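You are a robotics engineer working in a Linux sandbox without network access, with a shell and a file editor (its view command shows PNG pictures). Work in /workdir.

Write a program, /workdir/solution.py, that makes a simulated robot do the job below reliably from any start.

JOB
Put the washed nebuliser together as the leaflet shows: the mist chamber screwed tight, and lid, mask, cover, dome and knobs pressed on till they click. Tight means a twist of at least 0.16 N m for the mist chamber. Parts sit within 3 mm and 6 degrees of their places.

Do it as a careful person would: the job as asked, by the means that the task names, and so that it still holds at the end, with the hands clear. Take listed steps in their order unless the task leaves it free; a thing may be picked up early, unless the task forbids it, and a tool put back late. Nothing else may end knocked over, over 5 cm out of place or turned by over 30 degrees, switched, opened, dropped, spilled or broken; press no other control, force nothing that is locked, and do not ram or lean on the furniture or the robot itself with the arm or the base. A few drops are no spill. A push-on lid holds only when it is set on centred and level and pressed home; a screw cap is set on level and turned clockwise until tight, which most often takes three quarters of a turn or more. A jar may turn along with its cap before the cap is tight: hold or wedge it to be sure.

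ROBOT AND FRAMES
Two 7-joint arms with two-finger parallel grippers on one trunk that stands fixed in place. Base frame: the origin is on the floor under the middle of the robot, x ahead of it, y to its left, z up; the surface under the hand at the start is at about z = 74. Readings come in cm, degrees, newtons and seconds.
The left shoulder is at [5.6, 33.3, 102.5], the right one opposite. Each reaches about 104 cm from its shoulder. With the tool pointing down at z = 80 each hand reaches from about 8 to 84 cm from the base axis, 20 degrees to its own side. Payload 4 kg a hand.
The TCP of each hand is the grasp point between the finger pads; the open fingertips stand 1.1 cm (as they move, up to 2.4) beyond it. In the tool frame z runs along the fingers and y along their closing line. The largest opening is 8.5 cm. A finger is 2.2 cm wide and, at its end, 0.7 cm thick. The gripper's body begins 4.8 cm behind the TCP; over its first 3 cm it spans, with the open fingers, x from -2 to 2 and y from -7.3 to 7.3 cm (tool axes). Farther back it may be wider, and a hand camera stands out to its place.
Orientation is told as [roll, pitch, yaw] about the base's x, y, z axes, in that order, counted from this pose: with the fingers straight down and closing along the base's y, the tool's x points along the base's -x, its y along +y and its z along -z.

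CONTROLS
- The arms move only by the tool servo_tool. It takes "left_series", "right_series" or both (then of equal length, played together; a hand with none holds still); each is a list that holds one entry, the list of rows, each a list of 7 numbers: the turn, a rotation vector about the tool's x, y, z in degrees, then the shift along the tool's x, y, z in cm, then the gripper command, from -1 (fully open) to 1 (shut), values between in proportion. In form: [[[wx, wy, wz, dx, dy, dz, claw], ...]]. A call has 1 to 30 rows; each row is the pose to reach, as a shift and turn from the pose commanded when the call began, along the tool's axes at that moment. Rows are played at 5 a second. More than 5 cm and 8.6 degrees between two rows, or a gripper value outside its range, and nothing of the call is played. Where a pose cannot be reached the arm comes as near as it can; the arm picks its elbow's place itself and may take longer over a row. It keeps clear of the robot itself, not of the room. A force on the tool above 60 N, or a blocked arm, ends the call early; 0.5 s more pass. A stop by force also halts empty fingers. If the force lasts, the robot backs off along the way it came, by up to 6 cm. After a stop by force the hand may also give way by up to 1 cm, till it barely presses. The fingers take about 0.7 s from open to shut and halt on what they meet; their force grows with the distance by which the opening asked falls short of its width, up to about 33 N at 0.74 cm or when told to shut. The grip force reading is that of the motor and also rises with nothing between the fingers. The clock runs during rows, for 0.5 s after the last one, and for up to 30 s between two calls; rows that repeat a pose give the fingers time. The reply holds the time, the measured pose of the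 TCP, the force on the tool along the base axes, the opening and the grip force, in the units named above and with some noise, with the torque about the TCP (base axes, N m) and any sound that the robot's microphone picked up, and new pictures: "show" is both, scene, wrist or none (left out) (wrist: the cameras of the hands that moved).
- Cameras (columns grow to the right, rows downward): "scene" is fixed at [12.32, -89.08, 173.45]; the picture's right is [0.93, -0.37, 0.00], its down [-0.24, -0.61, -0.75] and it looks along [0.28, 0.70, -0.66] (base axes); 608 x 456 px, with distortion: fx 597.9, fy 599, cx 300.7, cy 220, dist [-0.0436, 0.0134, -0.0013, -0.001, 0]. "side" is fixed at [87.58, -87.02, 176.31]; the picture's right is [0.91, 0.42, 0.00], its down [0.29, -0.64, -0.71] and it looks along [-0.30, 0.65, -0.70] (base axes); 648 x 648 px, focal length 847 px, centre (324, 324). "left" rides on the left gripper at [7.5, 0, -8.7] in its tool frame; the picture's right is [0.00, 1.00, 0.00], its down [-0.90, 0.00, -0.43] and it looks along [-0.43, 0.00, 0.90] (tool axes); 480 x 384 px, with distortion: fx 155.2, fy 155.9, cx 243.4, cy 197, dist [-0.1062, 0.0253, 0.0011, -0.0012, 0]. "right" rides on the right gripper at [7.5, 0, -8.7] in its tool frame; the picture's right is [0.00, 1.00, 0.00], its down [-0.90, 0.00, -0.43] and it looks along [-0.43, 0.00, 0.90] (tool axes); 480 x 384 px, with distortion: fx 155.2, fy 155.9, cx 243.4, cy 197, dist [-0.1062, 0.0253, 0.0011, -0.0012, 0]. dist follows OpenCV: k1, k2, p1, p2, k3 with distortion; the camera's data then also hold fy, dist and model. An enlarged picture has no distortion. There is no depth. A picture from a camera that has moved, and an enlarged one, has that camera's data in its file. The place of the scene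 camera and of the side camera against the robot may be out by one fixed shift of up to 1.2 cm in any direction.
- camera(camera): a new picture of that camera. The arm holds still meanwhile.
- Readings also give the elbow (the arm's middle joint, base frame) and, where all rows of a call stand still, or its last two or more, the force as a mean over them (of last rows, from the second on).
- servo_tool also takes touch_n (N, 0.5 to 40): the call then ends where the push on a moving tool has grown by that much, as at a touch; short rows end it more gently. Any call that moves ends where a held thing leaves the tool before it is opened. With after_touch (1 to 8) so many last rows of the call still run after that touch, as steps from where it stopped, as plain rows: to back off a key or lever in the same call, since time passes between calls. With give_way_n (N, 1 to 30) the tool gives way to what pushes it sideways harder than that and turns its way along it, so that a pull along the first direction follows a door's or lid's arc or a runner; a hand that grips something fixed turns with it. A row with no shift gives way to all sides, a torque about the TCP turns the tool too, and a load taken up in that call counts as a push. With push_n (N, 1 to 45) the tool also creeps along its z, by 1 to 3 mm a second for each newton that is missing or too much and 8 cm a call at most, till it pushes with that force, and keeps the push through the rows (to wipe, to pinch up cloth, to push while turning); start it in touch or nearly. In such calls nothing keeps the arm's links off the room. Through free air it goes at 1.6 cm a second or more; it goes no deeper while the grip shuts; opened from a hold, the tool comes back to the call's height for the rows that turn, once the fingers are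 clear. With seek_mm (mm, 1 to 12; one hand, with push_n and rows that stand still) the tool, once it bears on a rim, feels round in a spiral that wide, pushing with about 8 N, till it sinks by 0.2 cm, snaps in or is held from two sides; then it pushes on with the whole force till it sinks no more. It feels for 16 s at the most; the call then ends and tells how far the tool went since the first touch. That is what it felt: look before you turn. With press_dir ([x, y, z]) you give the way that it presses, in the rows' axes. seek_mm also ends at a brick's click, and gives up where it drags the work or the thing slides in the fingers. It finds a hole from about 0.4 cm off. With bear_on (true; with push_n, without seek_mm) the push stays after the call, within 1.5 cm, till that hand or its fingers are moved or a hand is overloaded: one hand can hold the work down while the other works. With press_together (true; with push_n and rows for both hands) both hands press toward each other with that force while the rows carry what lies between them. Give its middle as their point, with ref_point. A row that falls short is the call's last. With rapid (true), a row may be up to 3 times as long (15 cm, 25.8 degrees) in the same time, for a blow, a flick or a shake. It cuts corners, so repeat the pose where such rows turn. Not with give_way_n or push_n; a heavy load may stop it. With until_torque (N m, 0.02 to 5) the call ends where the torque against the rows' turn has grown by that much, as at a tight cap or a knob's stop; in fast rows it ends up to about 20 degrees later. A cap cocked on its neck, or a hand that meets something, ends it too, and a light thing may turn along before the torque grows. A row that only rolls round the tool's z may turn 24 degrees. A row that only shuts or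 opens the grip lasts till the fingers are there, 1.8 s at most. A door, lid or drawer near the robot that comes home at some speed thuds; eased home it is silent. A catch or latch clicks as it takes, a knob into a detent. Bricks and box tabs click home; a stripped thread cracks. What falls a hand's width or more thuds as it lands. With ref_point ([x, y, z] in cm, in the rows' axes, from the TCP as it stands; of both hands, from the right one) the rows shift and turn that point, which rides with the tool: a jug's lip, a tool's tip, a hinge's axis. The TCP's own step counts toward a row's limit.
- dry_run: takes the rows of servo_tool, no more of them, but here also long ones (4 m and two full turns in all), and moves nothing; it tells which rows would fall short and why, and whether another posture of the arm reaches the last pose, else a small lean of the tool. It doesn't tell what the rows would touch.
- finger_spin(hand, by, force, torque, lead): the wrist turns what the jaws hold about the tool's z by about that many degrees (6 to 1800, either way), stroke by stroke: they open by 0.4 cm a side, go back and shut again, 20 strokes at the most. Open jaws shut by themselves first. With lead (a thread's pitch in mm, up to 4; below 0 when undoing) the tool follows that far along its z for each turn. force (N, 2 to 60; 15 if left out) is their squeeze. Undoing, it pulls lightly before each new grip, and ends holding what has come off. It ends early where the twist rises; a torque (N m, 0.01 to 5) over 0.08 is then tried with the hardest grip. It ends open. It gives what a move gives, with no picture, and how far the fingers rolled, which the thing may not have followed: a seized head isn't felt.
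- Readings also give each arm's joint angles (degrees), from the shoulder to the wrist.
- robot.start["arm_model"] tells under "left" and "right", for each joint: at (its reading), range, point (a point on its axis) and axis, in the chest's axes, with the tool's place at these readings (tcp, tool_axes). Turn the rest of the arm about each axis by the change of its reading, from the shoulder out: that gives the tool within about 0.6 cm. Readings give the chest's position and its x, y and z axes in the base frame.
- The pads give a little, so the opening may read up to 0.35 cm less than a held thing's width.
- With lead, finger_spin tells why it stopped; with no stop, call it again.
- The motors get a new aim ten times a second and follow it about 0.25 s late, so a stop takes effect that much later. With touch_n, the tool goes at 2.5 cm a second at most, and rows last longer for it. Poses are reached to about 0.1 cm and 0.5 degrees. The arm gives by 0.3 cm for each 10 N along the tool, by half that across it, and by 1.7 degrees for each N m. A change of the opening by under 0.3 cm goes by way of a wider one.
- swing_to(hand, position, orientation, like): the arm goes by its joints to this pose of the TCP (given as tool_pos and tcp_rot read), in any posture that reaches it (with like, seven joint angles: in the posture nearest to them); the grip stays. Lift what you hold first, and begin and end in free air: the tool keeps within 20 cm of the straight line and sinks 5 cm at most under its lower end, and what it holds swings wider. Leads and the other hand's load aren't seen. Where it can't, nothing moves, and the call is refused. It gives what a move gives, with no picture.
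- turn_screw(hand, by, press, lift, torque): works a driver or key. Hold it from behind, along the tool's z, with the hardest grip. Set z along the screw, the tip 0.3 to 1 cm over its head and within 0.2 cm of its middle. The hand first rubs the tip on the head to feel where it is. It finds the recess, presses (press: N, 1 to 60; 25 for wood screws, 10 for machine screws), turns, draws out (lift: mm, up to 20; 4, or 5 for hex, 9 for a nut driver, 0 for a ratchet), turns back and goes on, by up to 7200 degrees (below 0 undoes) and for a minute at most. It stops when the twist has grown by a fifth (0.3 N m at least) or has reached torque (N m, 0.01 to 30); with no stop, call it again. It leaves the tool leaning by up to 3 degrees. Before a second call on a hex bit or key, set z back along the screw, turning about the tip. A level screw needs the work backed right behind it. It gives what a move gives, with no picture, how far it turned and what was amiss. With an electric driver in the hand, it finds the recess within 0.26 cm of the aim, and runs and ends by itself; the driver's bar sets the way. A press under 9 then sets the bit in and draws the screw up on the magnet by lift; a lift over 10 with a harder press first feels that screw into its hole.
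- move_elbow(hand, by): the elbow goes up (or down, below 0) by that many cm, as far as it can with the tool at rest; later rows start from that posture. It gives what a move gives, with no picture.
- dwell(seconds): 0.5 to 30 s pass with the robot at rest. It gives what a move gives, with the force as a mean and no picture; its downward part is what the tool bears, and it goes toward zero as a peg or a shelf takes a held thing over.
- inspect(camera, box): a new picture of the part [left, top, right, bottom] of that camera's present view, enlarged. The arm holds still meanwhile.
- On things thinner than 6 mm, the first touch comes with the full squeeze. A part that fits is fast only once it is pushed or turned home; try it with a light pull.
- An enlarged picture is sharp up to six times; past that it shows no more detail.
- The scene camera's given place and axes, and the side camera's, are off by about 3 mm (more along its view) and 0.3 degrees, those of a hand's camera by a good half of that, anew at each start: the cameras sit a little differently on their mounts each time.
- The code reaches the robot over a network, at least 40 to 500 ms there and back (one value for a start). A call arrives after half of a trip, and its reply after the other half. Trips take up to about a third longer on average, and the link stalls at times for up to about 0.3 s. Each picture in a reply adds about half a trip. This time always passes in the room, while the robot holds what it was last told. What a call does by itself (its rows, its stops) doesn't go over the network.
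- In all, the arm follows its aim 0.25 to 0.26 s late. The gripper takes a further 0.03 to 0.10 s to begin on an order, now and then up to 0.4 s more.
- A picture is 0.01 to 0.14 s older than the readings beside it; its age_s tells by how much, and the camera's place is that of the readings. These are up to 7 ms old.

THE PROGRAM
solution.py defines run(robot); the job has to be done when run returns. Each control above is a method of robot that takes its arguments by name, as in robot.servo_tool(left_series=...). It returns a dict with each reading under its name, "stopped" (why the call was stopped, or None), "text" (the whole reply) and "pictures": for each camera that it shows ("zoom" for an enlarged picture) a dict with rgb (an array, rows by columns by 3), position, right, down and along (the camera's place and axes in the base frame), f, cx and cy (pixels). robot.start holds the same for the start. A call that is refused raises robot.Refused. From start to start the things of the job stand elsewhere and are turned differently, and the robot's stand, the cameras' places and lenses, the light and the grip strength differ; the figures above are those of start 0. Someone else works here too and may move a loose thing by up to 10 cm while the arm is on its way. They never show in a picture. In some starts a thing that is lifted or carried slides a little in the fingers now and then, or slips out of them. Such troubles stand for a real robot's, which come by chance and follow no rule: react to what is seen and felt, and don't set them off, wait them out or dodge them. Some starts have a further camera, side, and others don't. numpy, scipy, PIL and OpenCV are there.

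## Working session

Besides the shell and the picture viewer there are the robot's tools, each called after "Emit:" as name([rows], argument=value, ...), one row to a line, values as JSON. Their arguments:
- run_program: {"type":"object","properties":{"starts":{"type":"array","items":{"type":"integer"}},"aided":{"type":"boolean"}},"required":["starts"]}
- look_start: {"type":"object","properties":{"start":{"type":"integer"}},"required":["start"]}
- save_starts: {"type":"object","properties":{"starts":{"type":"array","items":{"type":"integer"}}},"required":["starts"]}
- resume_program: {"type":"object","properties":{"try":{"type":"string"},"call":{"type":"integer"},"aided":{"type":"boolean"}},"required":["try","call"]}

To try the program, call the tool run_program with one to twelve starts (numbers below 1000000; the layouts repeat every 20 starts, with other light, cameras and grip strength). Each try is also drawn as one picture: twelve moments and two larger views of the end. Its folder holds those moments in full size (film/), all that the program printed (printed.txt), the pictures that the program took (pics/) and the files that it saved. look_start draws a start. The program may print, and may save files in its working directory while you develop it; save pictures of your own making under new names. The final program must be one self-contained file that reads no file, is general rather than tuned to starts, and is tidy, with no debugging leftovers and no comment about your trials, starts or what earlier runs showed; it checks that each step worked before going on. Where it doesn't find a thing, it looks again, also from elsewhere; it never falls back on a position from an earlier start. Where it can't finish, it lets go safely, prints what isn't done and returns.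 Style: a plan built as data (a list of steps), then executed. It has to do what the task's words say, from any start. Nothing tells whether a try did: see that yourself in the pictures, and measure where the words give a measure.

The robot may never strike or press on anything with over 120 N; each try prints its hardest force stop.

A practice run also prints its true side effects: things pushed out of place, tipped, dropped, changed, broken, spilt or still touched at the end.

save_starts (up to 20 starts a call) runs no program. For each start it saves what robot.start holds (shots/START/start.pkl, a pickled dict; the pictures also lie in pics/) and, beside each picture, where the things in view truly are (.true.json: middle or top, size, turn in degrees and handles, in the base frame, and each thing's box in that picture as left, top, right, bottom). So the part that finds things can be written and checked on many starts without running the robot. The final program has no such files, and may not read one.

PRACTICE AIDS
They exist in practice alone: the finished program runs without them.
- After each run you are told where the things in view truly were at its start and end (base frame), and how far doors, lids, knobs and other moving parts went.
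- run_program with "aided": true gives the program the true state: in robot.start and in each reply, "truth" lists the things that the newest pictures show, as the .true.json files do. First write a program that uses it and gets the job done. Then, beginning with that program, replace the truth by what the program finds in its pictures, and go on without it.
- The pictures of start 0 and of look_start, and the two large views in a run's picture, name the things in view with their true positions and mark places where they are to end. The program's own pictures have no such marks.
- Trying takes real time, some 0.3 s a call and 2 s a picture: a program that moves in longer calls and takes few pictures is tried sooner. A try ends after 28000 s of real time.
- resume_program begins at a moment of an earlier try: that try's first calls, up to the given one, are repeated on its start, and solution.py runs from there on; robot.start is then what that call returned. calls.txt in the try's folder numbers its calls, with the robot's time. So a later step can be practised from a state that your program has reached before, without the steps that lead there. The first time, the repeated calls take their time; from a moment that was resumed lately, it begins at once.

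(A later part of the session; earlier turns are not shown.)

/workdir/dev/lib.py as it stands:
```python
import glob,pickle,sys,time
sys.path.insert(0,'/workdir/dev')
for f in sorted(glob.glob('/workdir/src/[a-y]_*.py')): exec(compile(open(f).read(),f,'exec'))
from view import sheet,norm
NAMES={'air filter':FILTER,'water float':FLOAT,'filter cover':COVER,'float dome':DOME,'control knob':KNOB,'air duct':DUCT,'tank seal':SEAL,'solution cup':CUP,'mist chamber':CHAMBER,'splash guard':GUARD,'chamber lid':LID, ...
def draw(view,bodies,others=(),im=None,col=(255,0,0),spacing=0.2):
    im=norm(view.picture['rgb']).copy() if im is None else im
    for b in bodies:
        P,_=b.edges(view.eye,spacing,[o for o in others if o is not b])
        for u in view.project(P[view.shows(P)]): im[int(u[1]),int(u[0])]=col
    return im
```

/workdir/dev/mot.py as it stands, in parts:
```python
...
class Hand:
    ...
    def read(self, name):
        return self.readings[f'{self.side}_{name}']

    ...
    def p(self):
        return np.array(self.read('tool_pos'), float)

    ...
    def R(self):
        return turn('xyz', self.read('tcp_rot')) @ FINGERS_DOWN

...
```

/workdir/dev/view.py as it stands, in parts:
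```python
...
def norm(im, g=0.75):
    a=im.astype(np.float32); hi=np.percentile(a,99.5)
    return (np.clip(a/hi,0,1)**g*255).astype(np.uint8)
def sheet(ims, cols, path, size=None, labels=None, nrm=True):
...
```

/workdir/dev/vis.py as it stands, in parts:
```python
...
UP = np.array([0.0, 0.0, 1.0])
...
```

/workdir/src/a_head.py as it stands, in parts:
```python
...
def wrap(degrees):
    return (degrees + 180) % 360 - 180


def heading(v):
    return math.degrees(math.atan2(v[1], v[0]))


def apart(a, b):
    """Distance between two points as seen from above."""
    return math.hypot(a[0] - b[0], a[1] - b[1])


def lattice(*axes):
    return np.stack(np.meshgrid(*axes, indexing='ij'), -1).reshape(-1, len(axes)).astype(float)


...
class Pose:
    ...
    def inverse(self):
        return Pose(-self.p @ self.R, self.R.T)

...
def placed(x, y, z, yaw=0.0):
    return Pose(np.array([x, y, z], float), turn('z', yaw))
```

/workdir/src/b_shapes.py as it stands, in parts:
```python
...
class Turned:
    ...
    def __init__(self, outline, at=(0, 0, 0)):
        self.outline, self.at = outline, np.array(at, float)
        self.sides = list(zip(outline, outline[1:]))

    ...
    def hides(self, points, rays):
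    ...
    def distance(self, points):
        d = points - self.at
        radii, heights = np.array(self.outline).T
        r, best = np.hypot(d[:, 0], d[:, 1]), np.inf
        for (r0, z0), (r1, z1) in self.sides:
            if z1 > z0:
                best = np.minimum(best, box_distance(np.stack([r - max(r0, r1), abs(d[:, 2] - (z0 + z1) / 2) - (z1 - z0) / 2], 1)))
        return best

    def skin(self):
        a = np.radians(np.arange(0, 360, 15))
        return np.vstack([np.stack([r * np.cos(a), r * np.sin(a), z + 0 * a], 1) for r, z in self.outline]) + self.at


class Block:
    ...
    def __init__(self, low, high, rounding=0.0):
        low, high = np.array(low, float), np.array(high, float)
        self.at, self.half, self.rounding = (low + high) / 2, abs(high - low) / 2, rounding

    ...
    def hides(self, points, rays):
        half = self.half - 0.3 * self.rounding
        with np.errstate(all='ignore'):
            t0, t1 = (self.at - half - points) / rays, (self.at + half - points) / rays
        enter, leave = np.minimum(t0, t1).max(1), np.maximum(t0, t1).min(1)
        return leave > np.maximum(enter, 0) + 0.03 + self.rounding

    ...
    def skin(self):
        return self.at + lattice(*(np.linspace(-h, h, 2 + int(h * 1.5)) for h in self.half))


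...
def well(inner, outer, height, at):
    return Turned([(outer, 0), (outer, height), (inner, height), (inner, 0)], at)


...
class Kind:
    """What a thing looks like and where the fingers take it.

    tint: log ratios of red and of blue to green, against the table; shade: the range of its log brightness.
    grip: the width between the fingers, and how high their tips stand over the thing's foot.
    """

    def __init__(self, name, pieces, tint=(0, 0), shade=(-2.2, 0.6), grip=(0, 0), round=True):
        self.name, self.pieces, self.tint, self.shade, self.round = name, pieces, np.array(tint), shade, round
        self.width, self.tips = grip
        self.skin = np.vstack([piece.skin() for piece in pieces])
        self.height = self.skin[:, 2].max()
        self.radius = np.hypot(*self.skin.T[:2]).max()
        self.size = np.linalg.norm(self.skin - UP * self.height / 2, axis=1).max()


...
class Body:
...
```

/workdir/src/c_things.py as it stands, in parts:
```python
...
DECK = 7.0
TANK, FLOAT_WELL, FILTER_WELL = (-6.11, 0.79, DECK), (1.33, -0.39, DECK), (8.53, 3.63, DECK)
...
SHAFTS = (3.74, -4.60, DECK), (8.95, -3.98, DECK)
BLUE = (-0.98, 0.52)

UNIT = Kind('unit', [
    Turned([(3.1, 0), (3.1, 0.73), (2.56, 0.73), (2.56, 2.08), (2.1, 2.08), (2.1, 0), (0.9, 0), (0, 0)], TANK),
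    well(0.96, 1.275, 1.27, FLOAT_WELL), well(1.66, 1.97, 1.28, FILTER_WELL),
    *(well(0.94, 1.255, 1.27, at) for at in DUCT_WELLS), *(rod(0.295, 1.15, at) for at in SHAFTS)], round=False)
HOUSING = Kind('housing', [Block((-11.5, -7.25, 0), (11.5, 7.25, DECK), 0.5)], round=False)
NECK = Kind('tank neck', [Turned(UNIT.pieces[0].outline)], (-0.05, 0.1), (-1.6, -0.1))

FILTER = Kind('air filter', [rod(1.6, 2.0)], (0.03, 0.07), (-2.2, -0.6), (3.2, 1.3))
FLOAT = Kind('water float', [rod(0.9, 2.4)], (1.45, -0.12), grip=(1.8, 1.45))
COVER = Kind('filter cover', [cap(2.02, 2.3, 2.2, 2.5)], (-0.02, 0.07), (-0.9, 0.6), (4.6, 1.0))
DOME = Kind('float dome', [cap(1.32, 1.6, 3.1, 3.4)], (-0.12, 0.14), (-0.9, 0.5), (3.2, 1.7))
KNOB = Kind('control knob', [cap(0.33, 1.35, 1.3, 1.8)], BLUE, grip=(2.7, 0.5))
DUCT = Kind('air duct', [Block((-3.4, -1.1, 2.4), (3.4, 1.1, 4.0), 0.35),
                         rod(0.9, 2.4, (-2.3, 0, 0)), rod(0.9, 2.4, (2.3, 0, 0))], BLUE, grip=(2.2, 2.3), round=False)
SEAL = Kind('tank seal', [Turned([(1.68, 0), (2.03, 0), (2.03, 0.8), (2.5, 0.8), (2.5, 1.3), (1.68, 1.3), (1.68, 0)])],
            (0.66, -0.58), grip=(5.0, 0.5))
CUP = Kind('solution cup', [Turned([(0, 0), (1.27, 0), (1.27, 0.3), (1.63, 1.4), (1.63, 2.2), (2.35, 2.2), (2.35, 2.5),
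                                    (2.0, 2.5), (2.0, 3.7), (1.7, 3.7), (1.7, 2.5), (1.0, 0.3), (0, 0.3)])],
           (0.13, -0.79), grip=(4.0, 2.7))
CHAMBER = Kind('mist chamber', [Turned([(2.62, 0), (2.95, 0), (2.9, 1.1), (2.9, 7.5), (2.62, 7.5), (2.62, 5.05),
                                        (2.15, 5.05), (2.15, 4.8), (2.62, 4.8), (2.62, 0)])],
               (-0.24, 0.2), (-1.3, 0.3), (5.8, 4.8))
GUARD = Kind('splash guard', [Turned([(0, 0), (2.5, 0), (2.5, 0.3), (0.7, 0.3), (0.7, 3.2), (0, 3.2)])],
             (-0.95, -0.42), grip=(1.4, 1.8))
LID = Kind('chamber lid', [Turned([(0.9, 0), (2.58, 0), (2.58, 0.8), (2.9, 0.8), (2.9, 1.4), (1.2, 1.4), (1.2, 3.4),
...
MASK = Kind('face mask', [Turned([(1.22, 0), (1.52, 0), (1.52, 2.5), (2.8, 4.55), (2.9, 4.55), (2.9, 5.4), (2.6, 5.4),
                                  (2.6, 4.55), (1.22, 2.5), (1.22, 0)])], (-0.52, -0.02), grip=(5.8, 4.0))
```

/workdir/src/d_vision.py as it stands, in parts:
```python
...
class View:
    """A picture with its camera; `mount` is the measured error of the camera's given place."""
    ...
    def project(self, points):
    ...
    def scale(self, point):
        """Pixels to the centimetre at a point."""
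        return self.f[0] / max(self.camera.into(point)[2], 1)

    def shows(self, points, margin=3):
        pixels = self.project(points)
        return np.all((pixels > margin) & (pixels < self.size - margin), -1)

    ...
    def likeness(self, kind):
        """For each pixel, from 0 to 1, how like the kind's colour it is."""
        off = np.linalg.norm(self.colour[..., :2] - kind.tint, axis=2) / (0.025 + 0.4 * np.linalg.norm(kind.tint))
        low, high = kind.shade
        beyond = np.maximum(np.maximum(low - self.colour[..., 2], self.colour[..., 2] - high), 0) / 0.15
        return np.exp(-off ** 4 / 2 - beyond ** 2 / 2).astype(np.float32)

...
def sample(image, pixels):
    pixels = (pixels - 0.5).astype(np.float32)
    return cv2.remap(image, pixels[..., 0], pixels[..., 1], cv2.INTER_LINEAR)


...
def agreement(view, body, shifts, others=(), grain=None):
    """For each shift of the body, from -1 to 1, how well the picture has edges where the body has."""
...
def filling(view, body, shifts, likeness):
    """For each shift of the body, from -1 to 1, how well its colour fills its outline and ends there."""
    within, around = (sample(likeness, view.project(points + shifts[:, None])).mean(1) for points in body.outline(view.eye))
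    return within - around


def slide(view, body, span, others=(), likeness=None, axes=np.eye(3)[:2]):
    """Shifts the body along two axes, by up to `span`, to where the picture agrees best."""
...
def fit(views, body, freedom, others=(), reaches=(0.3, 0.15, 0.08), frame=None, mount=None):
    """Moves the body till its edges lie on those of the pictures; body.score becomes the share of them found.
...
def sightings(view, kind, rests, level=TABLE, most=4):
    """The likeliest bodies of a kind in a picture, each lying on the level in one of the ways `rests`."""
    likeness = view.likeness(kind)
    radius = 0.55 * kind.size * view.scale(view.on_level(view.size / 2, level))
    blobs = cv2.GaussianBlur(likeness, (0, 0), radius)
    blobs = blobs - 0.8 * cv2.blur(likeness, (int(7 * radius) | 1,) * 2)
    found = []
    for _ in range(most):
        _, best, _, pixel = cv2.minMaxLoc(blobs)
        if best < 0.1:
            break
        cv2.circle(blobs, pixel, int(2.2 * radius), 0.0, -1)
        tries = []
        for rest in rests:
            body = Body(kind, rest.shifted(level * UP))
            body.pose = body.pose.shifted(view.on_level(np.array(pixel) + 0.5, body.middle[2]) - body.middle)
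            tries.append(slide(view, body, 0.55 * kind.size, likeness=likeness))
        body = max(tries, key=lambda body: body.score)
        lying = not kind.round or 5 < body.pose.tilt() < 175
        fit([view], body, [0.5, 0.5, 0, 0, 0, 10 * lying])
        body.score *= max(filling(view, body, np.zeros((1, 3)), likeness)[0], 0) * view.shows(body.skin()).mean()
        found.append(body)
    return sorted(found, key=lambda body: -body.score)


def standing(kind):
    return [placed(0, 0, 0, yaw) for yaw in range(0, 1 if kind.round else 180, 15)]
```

View /workdir/v/a.png

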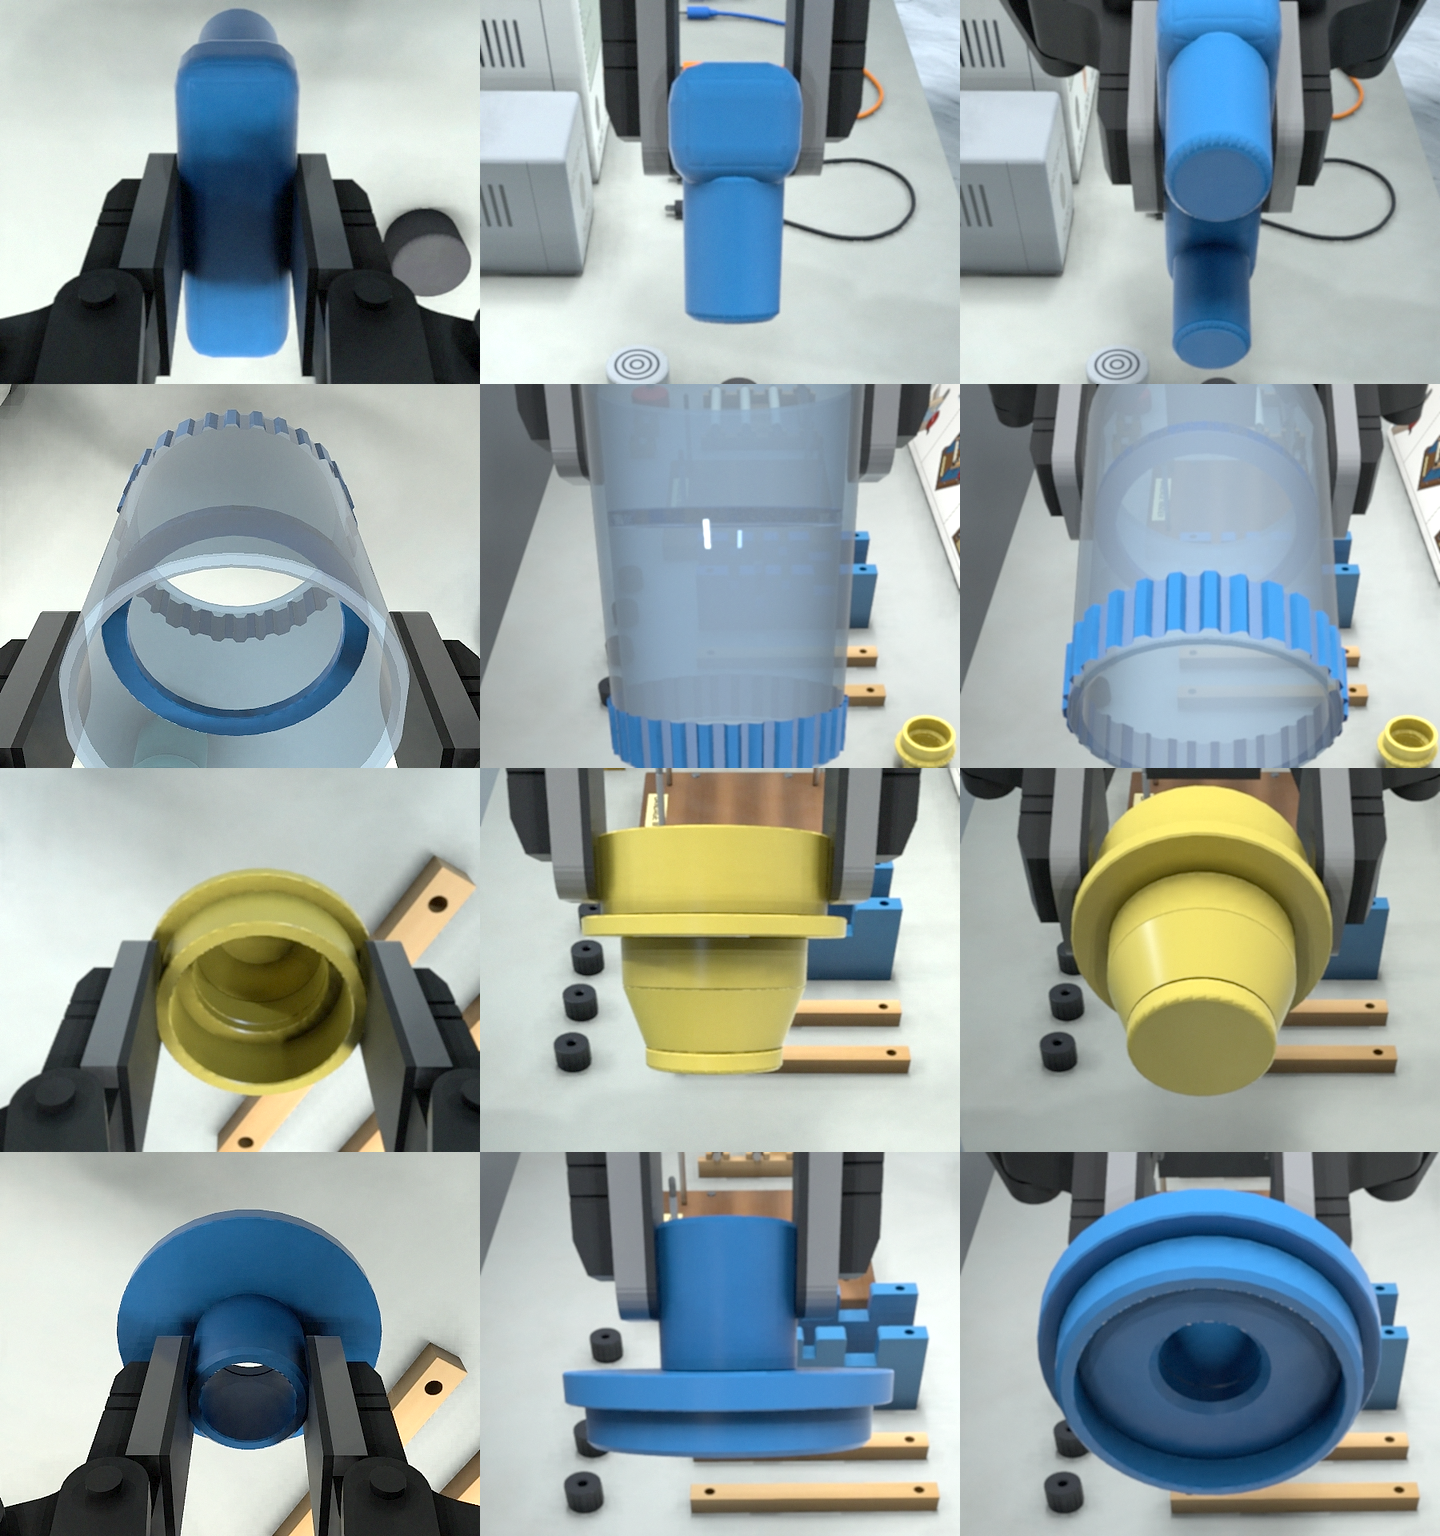

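```bash
cd /workdir; python - <<'E'
import re
s=open('src/b_shapes.py').read()
s=s.replace("""    tint: log ratios of red and of blue to green, against the table; shade: the range of its log brightness.""","""    tints: log ratios of red and of blue to green, against the table; shade: the range of its log brightness.""")
s=s.replace("def __init__(self, name, pieces, tint=(0, 0), shade","def __init__(self, name, pieces, tints=(), shade").replace("self.name, self.pieces, self.tint, self.shade, self.round = name, pieces, np.array(tint), shade, round","self.name, self.pieces, self.tints, self.shade, self.round = name, pieces, tints, shade, round")
s=s.replace("        radii, heights = np.array(self.outline).T\n","")
open('src/b_shapes.py','w').write(s)
s=open('src/c_things.py').read()
s=s.replace("BLUE = (-0.98, 0.52)","BLUE = [(-0.98, 0.52)]").replace("(-0.05, 0.1), (-1.6","[(-0.04, 0.1)], (-1.6")
for a,b in (("(0.03, 0.07)","[(0.02, 0.06)]"),("(1.45, -0.12)","[(1.4, -0.1), (0.8, -0.05)]"),("(-0.02, 0.07)","[(-0.03, 0.08)]"),("(-0.12, 0.14)","[(-0.12, 0.14)]"),("(0.66, -0.58)","[(0.63, -0.55)]"),("(0.13, -0.79)","[(0.15, -0.9)]"),("(-0.24, 0.2)","[(-0.11, 0.12), (-0.2, 0.2), (-0.4, 0.33), (-0.7, 0.46)]"),("(-0.95, -0.42)","[(-0.92, -0.41)]"),("(-0.52, -0.02)","[(-0.49, -0.02)]"),("(3.4, 1.1, 4.0), 0.35","(3.38, 1.1, 4.0), 0.65"),("(-3.4, -1.1, 2.4)","(-3.38, -1.1, 2.4)")):
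    assert a in s,a; s=s.replace(a,b)
open('src/c_things.py','w').write(s)
s=open('src/d_vision.py').read()
s=s.replace("""        off = np.linalg.norm(self.colour[..., :2] - kind.tint, axis=2) / (0.025 + 0.4 * np.linalg.norm(kind.tint))
""","""        red, blue = self.colour[..., 0], self.colour[..., 1]
        off = np.min([np.hypot(red - r, blue - b) / (0.02 + 0.3 * math.hypot(r, b)) for r, b in kind.tints], 0)
""").replace("np.exp(-off ** 4 / 2 - beyond ** 2 / 2)","np.exp(-np.square(off * off) / 2 - beyond * beyond / 2)")
s=s.replace("    return within - around\n","    return within - 1.5 * around\n")
s=s.replace("""        body = max(tries, key=lambda body: body.score)
""","""        body = max(tries, key=lambda body: body.score)
        if body.score < 0.3:
            continue
""")
s+='''
def sight_unit(views):
    """The unit as these pictures show it: first its tank's neck, then the way its other sockets lie."""
    necks = [(neck, view) for view in views for neck in sightings(view, NECK, standing(NECK), TABLE + DECK, 3)]
    best = Body(UNIT, placed(0, 0, TABLE))
    for neck, view in sorted(necks, key=lambda pair: -pair[0].score)[:4]:
        grain = cv2.GaussianBlur(view.grain, (0, 0), 0.2 * view.scale(neck.middle))
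        turns = [Body(UNIT, neck.pose @ placed(0, 0, 0, yaw) @ placed(*TANK).inverse()) for yaw in range(0, 360, 3)]
        unit = max(turns, key=lambda unit: agreement(view, unit, np.zeros((1, 3)), grain=grain)[0])
        fit([view], unit, [0.5, 0.5, 0, 0, 0, 3], reaches=(0.5, 0.3, 0.15, 0.08))
        unit.score *= view.shows(unit.skin()).mean() ** 0.5
        best = max(best, unit, key=lambda unit: unit.score)
    return best

'''
open('src/d_vision.py','w').write(s)
E
cat > /tmp/a.py <<'E'
exec(open('dev/lib.py').read())
ims=[]
for f in sorted(glob.glob('runs/01[01]_start*/geo.pkl')):
    d=pickle.load(open(f,'rb')); V=[View(p) for s,p,_,_ in d['survey']]; t0=time.time()
    u=sight_unit(V); T=d['truth'][0]; t1=time.time()
    print(f[14:16],round(u.score,2),np.round(u.pose.p[:2]-T['centre'][:2],2),round(wrap(heading(u.pose.R[:,0])-T['yaw']),1),round(t1-t0,1),end=' | ')
    ps=[]
    for side in ('right','left'):
        W=[View(p) for s,p,_,_ in d['unit'] if s==side]; b=Body(UNIT,u.pose)
        m=fit(W,b,[.5,.5,0,0,0,2],reaches=(.6,.4,.2,.1,.06),mount=np.zeros(6)); ps.append(b.pose)
        print(round(b.score,2),np.round(m,2),end=' ')
    print(np.round(ps[0].p-ps[1].p,3)[:2],round(heading(ps[0].R[:,0])-heading(ps[1].R[:,0]),2),round(time.time()-t1,1))
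    if len(ims)<6: ims.append(draw(W[1],[b]))
sheet(ims,3,'v/a.png',nrm=False)
E
python /tmp/a.py
```

```text
20 0.26 [ 25.93 -13.78] -79.8 5.9 | 0.0 [0. 0. 0. 0. 0. 0.] 0.0 [0. 0. 0. 0. 0. 0.] [0. 0.] 0.0 0.4
26 0.82 [0.   0.02] -0.2 6.0 | 0.82 [-0.12 -0.06  0.14 -0.05 -0.08 -0.02] 0.84 [ 0.11 -0.02 -0.21  0.04 -0.02 -0.02] [-0.059 -0.033] -0.06 1.2
30 0.69 [-0.03  0.17] -0.2 5.8 | 0.85 [-0.09  0.09 -0.05  0.04  0.17  0.01] 0.82 [ 0.21  0.01 -0.09 -0.03 -0.18 -0.1 ] [0.072 0.021] 0.09 1.1
34 0.13 [ -6.59 -30.63] -89.0 5.1 | 0.0 [0. 0. 0. 0. 0. 0.] 0.0 [0. 0. 0. 0. 0. 0.] [0. 0.] 0.0 0.3
21 0.61 [-0.26  0.01] 0.3 5.1 | 0.8 [ 0.1   0.11 -0.36  0.03  0.05  0.01] 0.85 [-0.24  0.06  0.11 -0.06  0.32  0.09] [ 0.005 -0.106] -0.19 1.0
22 0.77 [-0.28  0.16] -0.7 4.8 | 0.87 [ 0.25  0.15  0.08  0.03 -0.14 -0.08] 0.69 [ 0.21  0.12 -0.23  0.03 -0.69 -0.23] [-0.032 -0.013] -0.0 1.1
23 0.81 [0.09 0.11] -0.4 4.7 | 0.86 [-0.09  0.04 -0.11  0.03 -0.03 -0.01] 0.84 [-0.01  0.06  0.08 -0.12 -0.08 -0.08] [0.03  0.081] 0.01 1.0
24 0.71 [-0.06 -0.07] 0.1 4.9 | 0.84 [ 0.07 -0.06 -0.12 -0.05 -0.13 -0.05] 0.8 [ 0.06  0.06 -0.23  0.11 -0.11 -0.05] [-0.099  0.04 ] 0.39 1.2
25 0.44 [ -3.93 -11.43] 158.0 5.4 | 0.64 [-0.14 -0.1   0.35 -0.    0.74  0.32] 0.84 [ 0.1   0.02 -0.06 -0.08  0.02 -0.01] [-0.042  0.17 ] -1.79 0.9
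27 0.74 [0.22 0.07] 0.6 4.9 | 0.86 [-0.05  0.1  -0.22 -0.07 -0.34 -0.1 ] 0.75 [ 0.26  0.06 -0.32 -0.08 -0.75 -0.36] [0.001 0.034] 0.01 1.1
28 0.73 [0.26 0.03] 0.4 5.1 | 0.83 [-0.29  0.06 -0.17  0.02  0.14  0.09] 0.55 [-0.04  0.28 -0.25  0.14 -0.11 -0.06] [-0.235  0.056] -0.29 1.1
29 0.78 [-0.07  0.25] 0.5 4.8 | 0.84 [ 0.03  0.05  0.22 -0.16  0.11  0.05] 0.82 [-0.04  0.03 -0.54  0.12  0.24  0.09] [-0.023 -0.081] 0.04 1.1
31 0.7 [-0.02 -0.06] -0.4 5.4 | 0.88 [-0.12 -0.02 -0.12  0.16  0.09  0.05] 0.9 [ 0.02 -0.06 -0.14 -0.18  0.03 -0.35] [-0.069 -0.061] -0.25 1.1
32 0.61 [-0.07  0.21] -0.3 4.8 | 0.8 [ 0.18  0.12 -0.3  -0.06  0.01  0.01] 0.86 [ 0.08  0.1  -0.41  0.22 -0.09 -0.1 ] [ 0.051 -0.073] -0.14 1.1
33 0.83 [-0.    0.24] -0.4 5.2 | 0.86 [-0.11  0.02  0.05 -0.17  0.11  0.07] 0.7 [ 0.16  0.3  -0.14 -0.   -0.08 -0.08] [ 0.053 -0.104] -0.05 1.1
35 0.43 [ 2.83 -1.07] -26.8 5.9 | 0.34 [-0.02  0.07 -0.06  0.22 -0.12 -0.1 ] 0.34 [ 0.06  0.04 -0.18 -0.04 -0.   -0.  ] [-0.026 -0.032] 0.76 1.2
```

```bash
cd /workdir; cat > /tmp/a.py <<'E'
exec(open('dev/lib.py').read())
ims=[]
for s in (20,34,25,35):
    d=pickle.load(open(glob.glob(f'runs/01[01]_start{s}/geo.pkl')[0],'rb')); V=[View(p) for s,p,_,_ in d['survey']]
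    T=d['truth'][0]; u=Body(UNIT,placed(*T['centre'][:2],74,T['yaw'])); c=u.pose.out(TANK); print(s,c)
    for v in sorted(V,key=lambda v:apart(v.eye,c))[:2]:
        N=sightings(v,NECK,standing(NECK),81,3); print([round(n.score,2) for n in N])
        ims+=[draw(v,N,im=draw(v,[u]),col=(0,255,0)),np.dstack([(v.likeness(NECK)*255).astype(np.uint8)]*3)]
sheet(ims,4,'v/a.png',nrm=False)
E
python /tmp/a.py
```

```text
20 [52.86734058 -0.64059115 81.        ]
[np.float64(0.12), np.float64(0.03)]
[np.float64(0.03)]
34 [ 58.48571235 -21.04000873  81.        ]
[np.float64(0.03)]
[np.float64(0.02)]
25 [ 56.59724532 -12.07870735  81.        ]
[np.float64(0.43)]
[np.float64(0.24), np.float64(0.1), np.float64(0.03)]
35 [ 50.71675452 -14.52285682  81.        ]
[np.float64(0.46), np.float64(0.09), np.float64(0.03)]
[np.float64(0.35), np.float64(0.02)]
```

View /workdir/v/a.png

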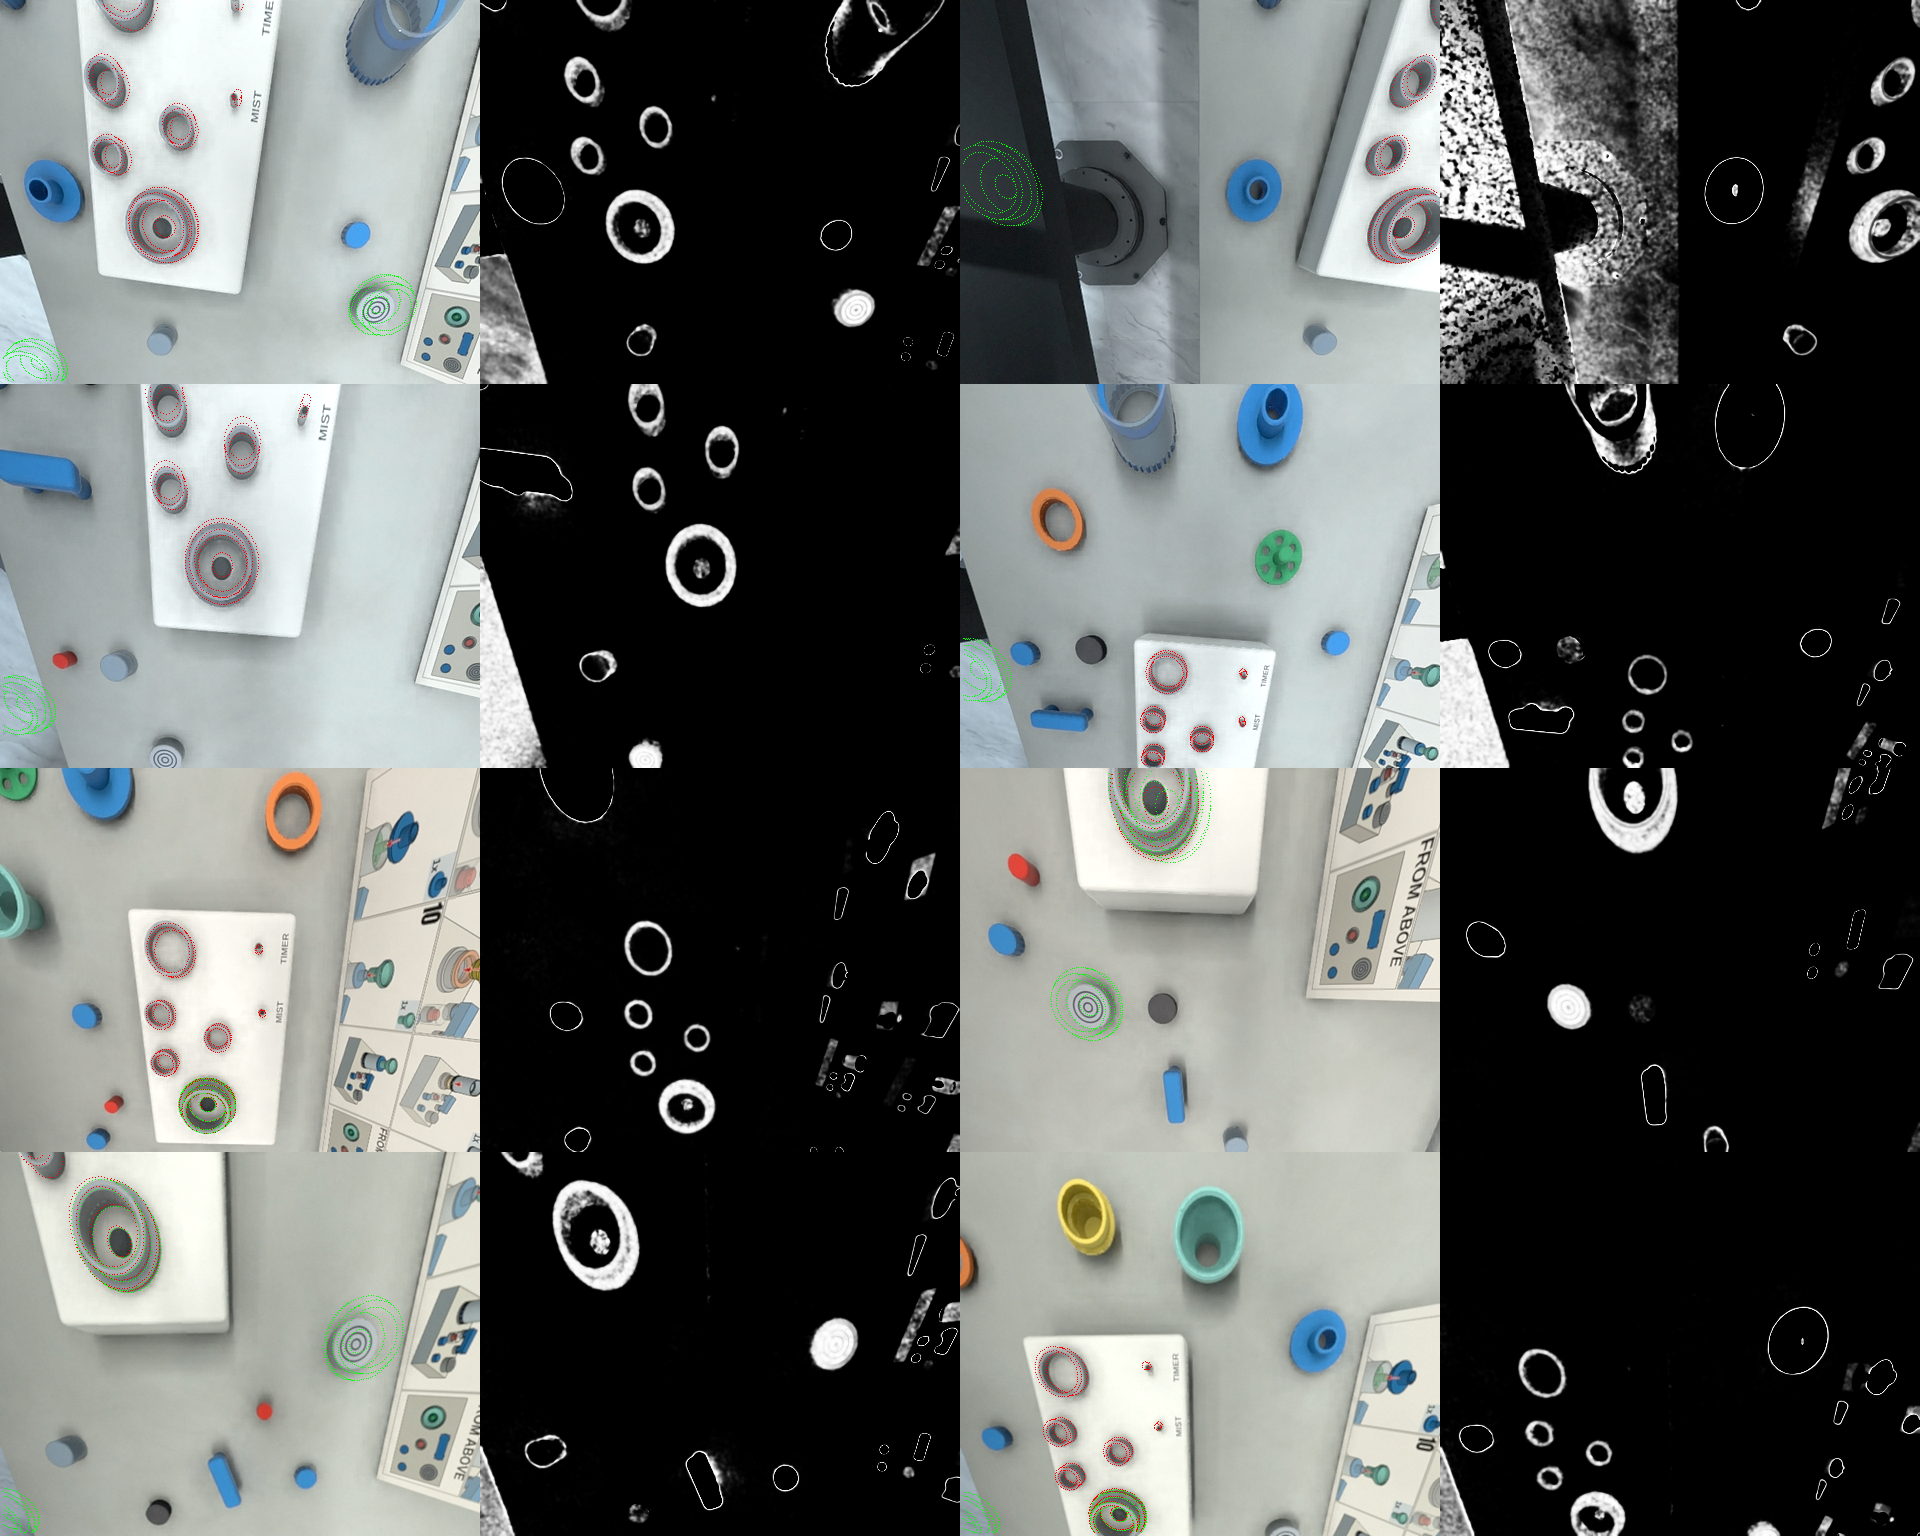

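```bash
cd /workdir; python - <<'E'
s=open('src/d_vision.py').read()
s=s[:s.index('\ndef sight_unit')]
s+='''
def sight_unit(views, others=()):
    """The unit as these pictures show it: a plan of its light deck and dark sockets is laid over theirs."""
    def relief(plan, known):
        return known * (plan - cv2.GaussianBlur(plan * known, (0, 0), 5) / (cv2.GaussianBlur(known, (0, 0), 5) + 1e-3))

    xs, ys, near = np.arange(10, 95, 0.35), np.arange(-55, 55, 0.35), np.arange(-45, 46) * 0.35
    level = lattice(xs, ys, [TABLE + DECK + 0.5]).reshape(len(xs), len(ys), 3)
    total, weights = 0, 1e-6
    for view in views:
        known = view.shows(level).astype(np.float32)
        weight = known / (1 + (np.linalg.norm(level[..., :2] - view.eye[:2], axis=2) / 12) ** 4)
        total = total + weight * np.clip(relief(sample(view.colour[..., 2], view.project(level)), known), -0.25, 0.25)
        weights = weights + weight
    plan, spots = (total / weights).astype(np.float32), lattice(near, near, [DECK - 0.1])
    deck, sockets = (Body(kind, placed(0, 0, 0)).hides(spots - UP * (kind is HOUSING), 1e4 * UP) for kind in (HOUSING, RINGS))
    stamp = relief((deck - 1.8 * sockets).reshape(91, 91).astype(np.float32), np.ones((91, 91), np.float32))
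    best = []
    for yaw in range(0, 360, 3):
        turned = cv2.warpAffine(stamp, cv2.getRotationMatrix2D((45, 45), yaw, 1), (91, 91))
        _, merit, _, (j, i) = cv2.minMaxLoc(cv2.matchTemplate(plan, turned, cv2.TM_CCORR))
        best.append((merit, xs[i + 45], ys[j + 45], TABLE, yaw))
    unit = Body(UNIT, placed(*max(best)[1:]))
    view = max(views, key=lambda view: view.shows(unit.skin()).mean())
    fit([view], slide(view, unit, 1.0, others), [0.5, 0.5, 0, 0, 0, 3], others, reaches=(0.5, 0.3, 0.15, 0.08))
    return unit

'''
open('src/d_vision.py','w').write(s)
s=open('src/c_things.py').read()
i=s.index('NECK = '); j=s.index('\n',i)
s=s[:i]+"RINGS = Kind('sockets', [well(1.9, 3.1, 1, TANK), rod(0.9, 1, TANK), *UNIT.pieces[1:]])"+s[j:]
open('src/c_things.py','w').write(s)
E
cat > /tmp/a.py <<'E'
exec(open('dev/lib.py').read())
ims=[]
for f in sorted(glob.glob('runs/01[01]_start*/geo.pkl')):
    d=pickle.load(open(f,'rb')); V=[View(p) for s,p,_,_ in d['survey']]; t0=time.time()
    u=sight_unit(V); T=d['truth'][0]; t1=time.time()
    print(f[14:16],round(u.score,2),np.round(u.pose.p[:2]-T['centre'][:2],2),round(wrap(heading(u.pose.R[:,0])-T['yaw']),1),round(t1-t0,1),end=' | ')
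    ps=[]
    for side in ('right','left'):
        W=[View(p) for s,p,_,_ in d['unit'] if s==side]; b=Body(UNIT,u.pose)
        m=fit(W,b,[.5,.5,0,0,0,2],reaches=(.8,.6,.45,.3,.2,.15,.1,.06),mount=np.zeros(6)); ps.append(b.pose)
        print(round(b.score,2),np.round(m,2),end=' ')
        if b.score<.75: ims+=[draw(w,[b]) for w in W]
    print(np.round(ps[0].p-ps[1].p,3)[:2],round(heading(ps[0].R[:,0])-heading(ps[1].R[:,0]),2),round(time.time()-t1,1))
sheet(ims[:9]+[draw(w,[b]) for w in W],3,'v/a.png',nrm=False)
E
python /tmp/a.py
```

```text
20 0.88 [-0.31 -0.15] -0.0 0.4 | 0.84 [ 0.1  -0.06  0.04  0.01  0.11 -0.  ] 0.87 [ 0.11  0.15  0.05  0.14  0.05 -0.  ] [0.088 0.052] 0.15 1.5
26 0.81 [ 0.24 -0.05] -0.0 0.4 | 0.83 [-0.12 -0.06  0.14 -0.05 -0.08 -0.02] 0.84 [ 0.11 -0.02 -0.21  0.04 -0.02 -0.02] [-0.059 -0.033] -0.06 1.5
30 0.69 [-0.03  0.17] -0.2 0.5 | 0.85 [-0.09  0.09 -0.05  0.05  0.17  0.01] 0.83 [ 0.21  0.01 -0.09 -0.03 -0.18 -0.1 ] [0.072 0.021] 0.09 1.5
34 0.72 [ 0.01 -0.2 ] -0.3 0.5 | 0.84 [ 0.01  0.1  -0.31  0.15 -0.06  0.  ] 0.87 [ 0.15 -0.01 -0.09  0.07 -0.16  0.03] [-0.056  0.061] 0.25 1.8
21 0.6 [-0.26  0.01] 0.2 0.6 | 0.8 [ 0.1   0.11 -0.36  0.03  0.05  0.01] 0.85 [-0.24  0.06  0.11 -0.06  0.32  0.09] [ 0.005 -0.105] -0.2 1.5
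22 0.77 [-0.28  0.16] -0.7 0.5 | 0.87 [ 0.25  0.15  0.08  0.03 -0.14 -0.08] 0.85 [-0.1  -0.03 -0.01 -0.22  0.02  0.03] [-0.089  0.053] -0.1 1.5
23 0.86 [0.06 0.08] -0.2 0.5 | 0.86 [-0.09  0.04 -0.11  0.03 -0.03 -0.01] 0.84 [-0.01  0.05  0.08 -0.14 -0.08 -0.09] [0.03  0.081] 0.01 1.6
24 0.71 [-0.06 -0.07] 0.1 0.5 | 0.84 [ 0.07 -0.06 -0.12 -0.04 -0.12 -0.05] 0.8 [ 0.06  0.06 -0.23  0.11 -0.11 -0.05] [-0.099  0.041] 0.38 1.5
25 0.49 [ 0.18 -0.07] 1.6 0.5 | 0.64 [0.09 0.23 0.17 0.61 0.11 0.04] 0.86 [ 0.09  0.04 -0.04 -0.02 -0.01  0.08] [ 0.114 -0.072] -0.37 1.6
27 0.8 [0.22 0.07] 0.6 0.5 | 0.86 [-0.06  0.1  -0.22 -0.07 -0.33 -0.09] 0.84 [-0.05  0.05 -0.36 -0.07 -0.01 -0.17] [0.011 0.064] -0.06 1.7
28 0.6 [0.04 0.02] 0.7 0.5 | 0.83 [-0.29  0.06 -0.17  0.02  0.15  0.08] 0.84 [ 0.03  0.3   0.    0.08 -0.12 -0.07] [-0.044  0.091] -0.22 1.5
29 0.81 [0.14 0.33] 0.5 0.4 | 0.84 [ 0.03  0.05  0.22 -0.16  0.11  0.05] 0.86 [-0.01 -0.01 -0.57  0.01  0.16  0.05] [-0.03  -0.076] 0.01 1.7
31 0.78 [-0.02 -0.06] -0.4 0.5 | 0.88 [-0.12 -0.02 -0.12  0.16  0.09  0.05] 0.9 [ 0.02 -0.06 -0.14 -0.18  0.03 -0.35] [-0.069 -0.061] -0.25 1.6
32 0.69 [-0.26  0.19] -0.1 0.5 | 0.79 [ 0.18  0.12 -0.3  -0.06  0.02  0.01] 0.86 [ 0.08  0.1  -0.42  0.21 -0.09 -0.1 ] [ 0.051 -0.073] -0.14 1.6
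33 0.86 [0.07 0.25] -0.5 0.5 | 0.86 [-0.11  0.02  0.04 -0.17  0.11  0.07] 0.86 [ 0.24  0.3   0.07  0.14 -0.29 -0.1 ] [ 0.052 -0.077] 0.11 1.5
35 0.78 [ 0.14 -0.14] -0.5 0.5 | 0.82 [-0.01  0.04 -0.07  0.15 -0.1  -0.17] 0.84 [ 0.05  0.03 -0.16 -0.06  0.02  0.02] [ 0.018 -0.089] 0.26 1.6
```

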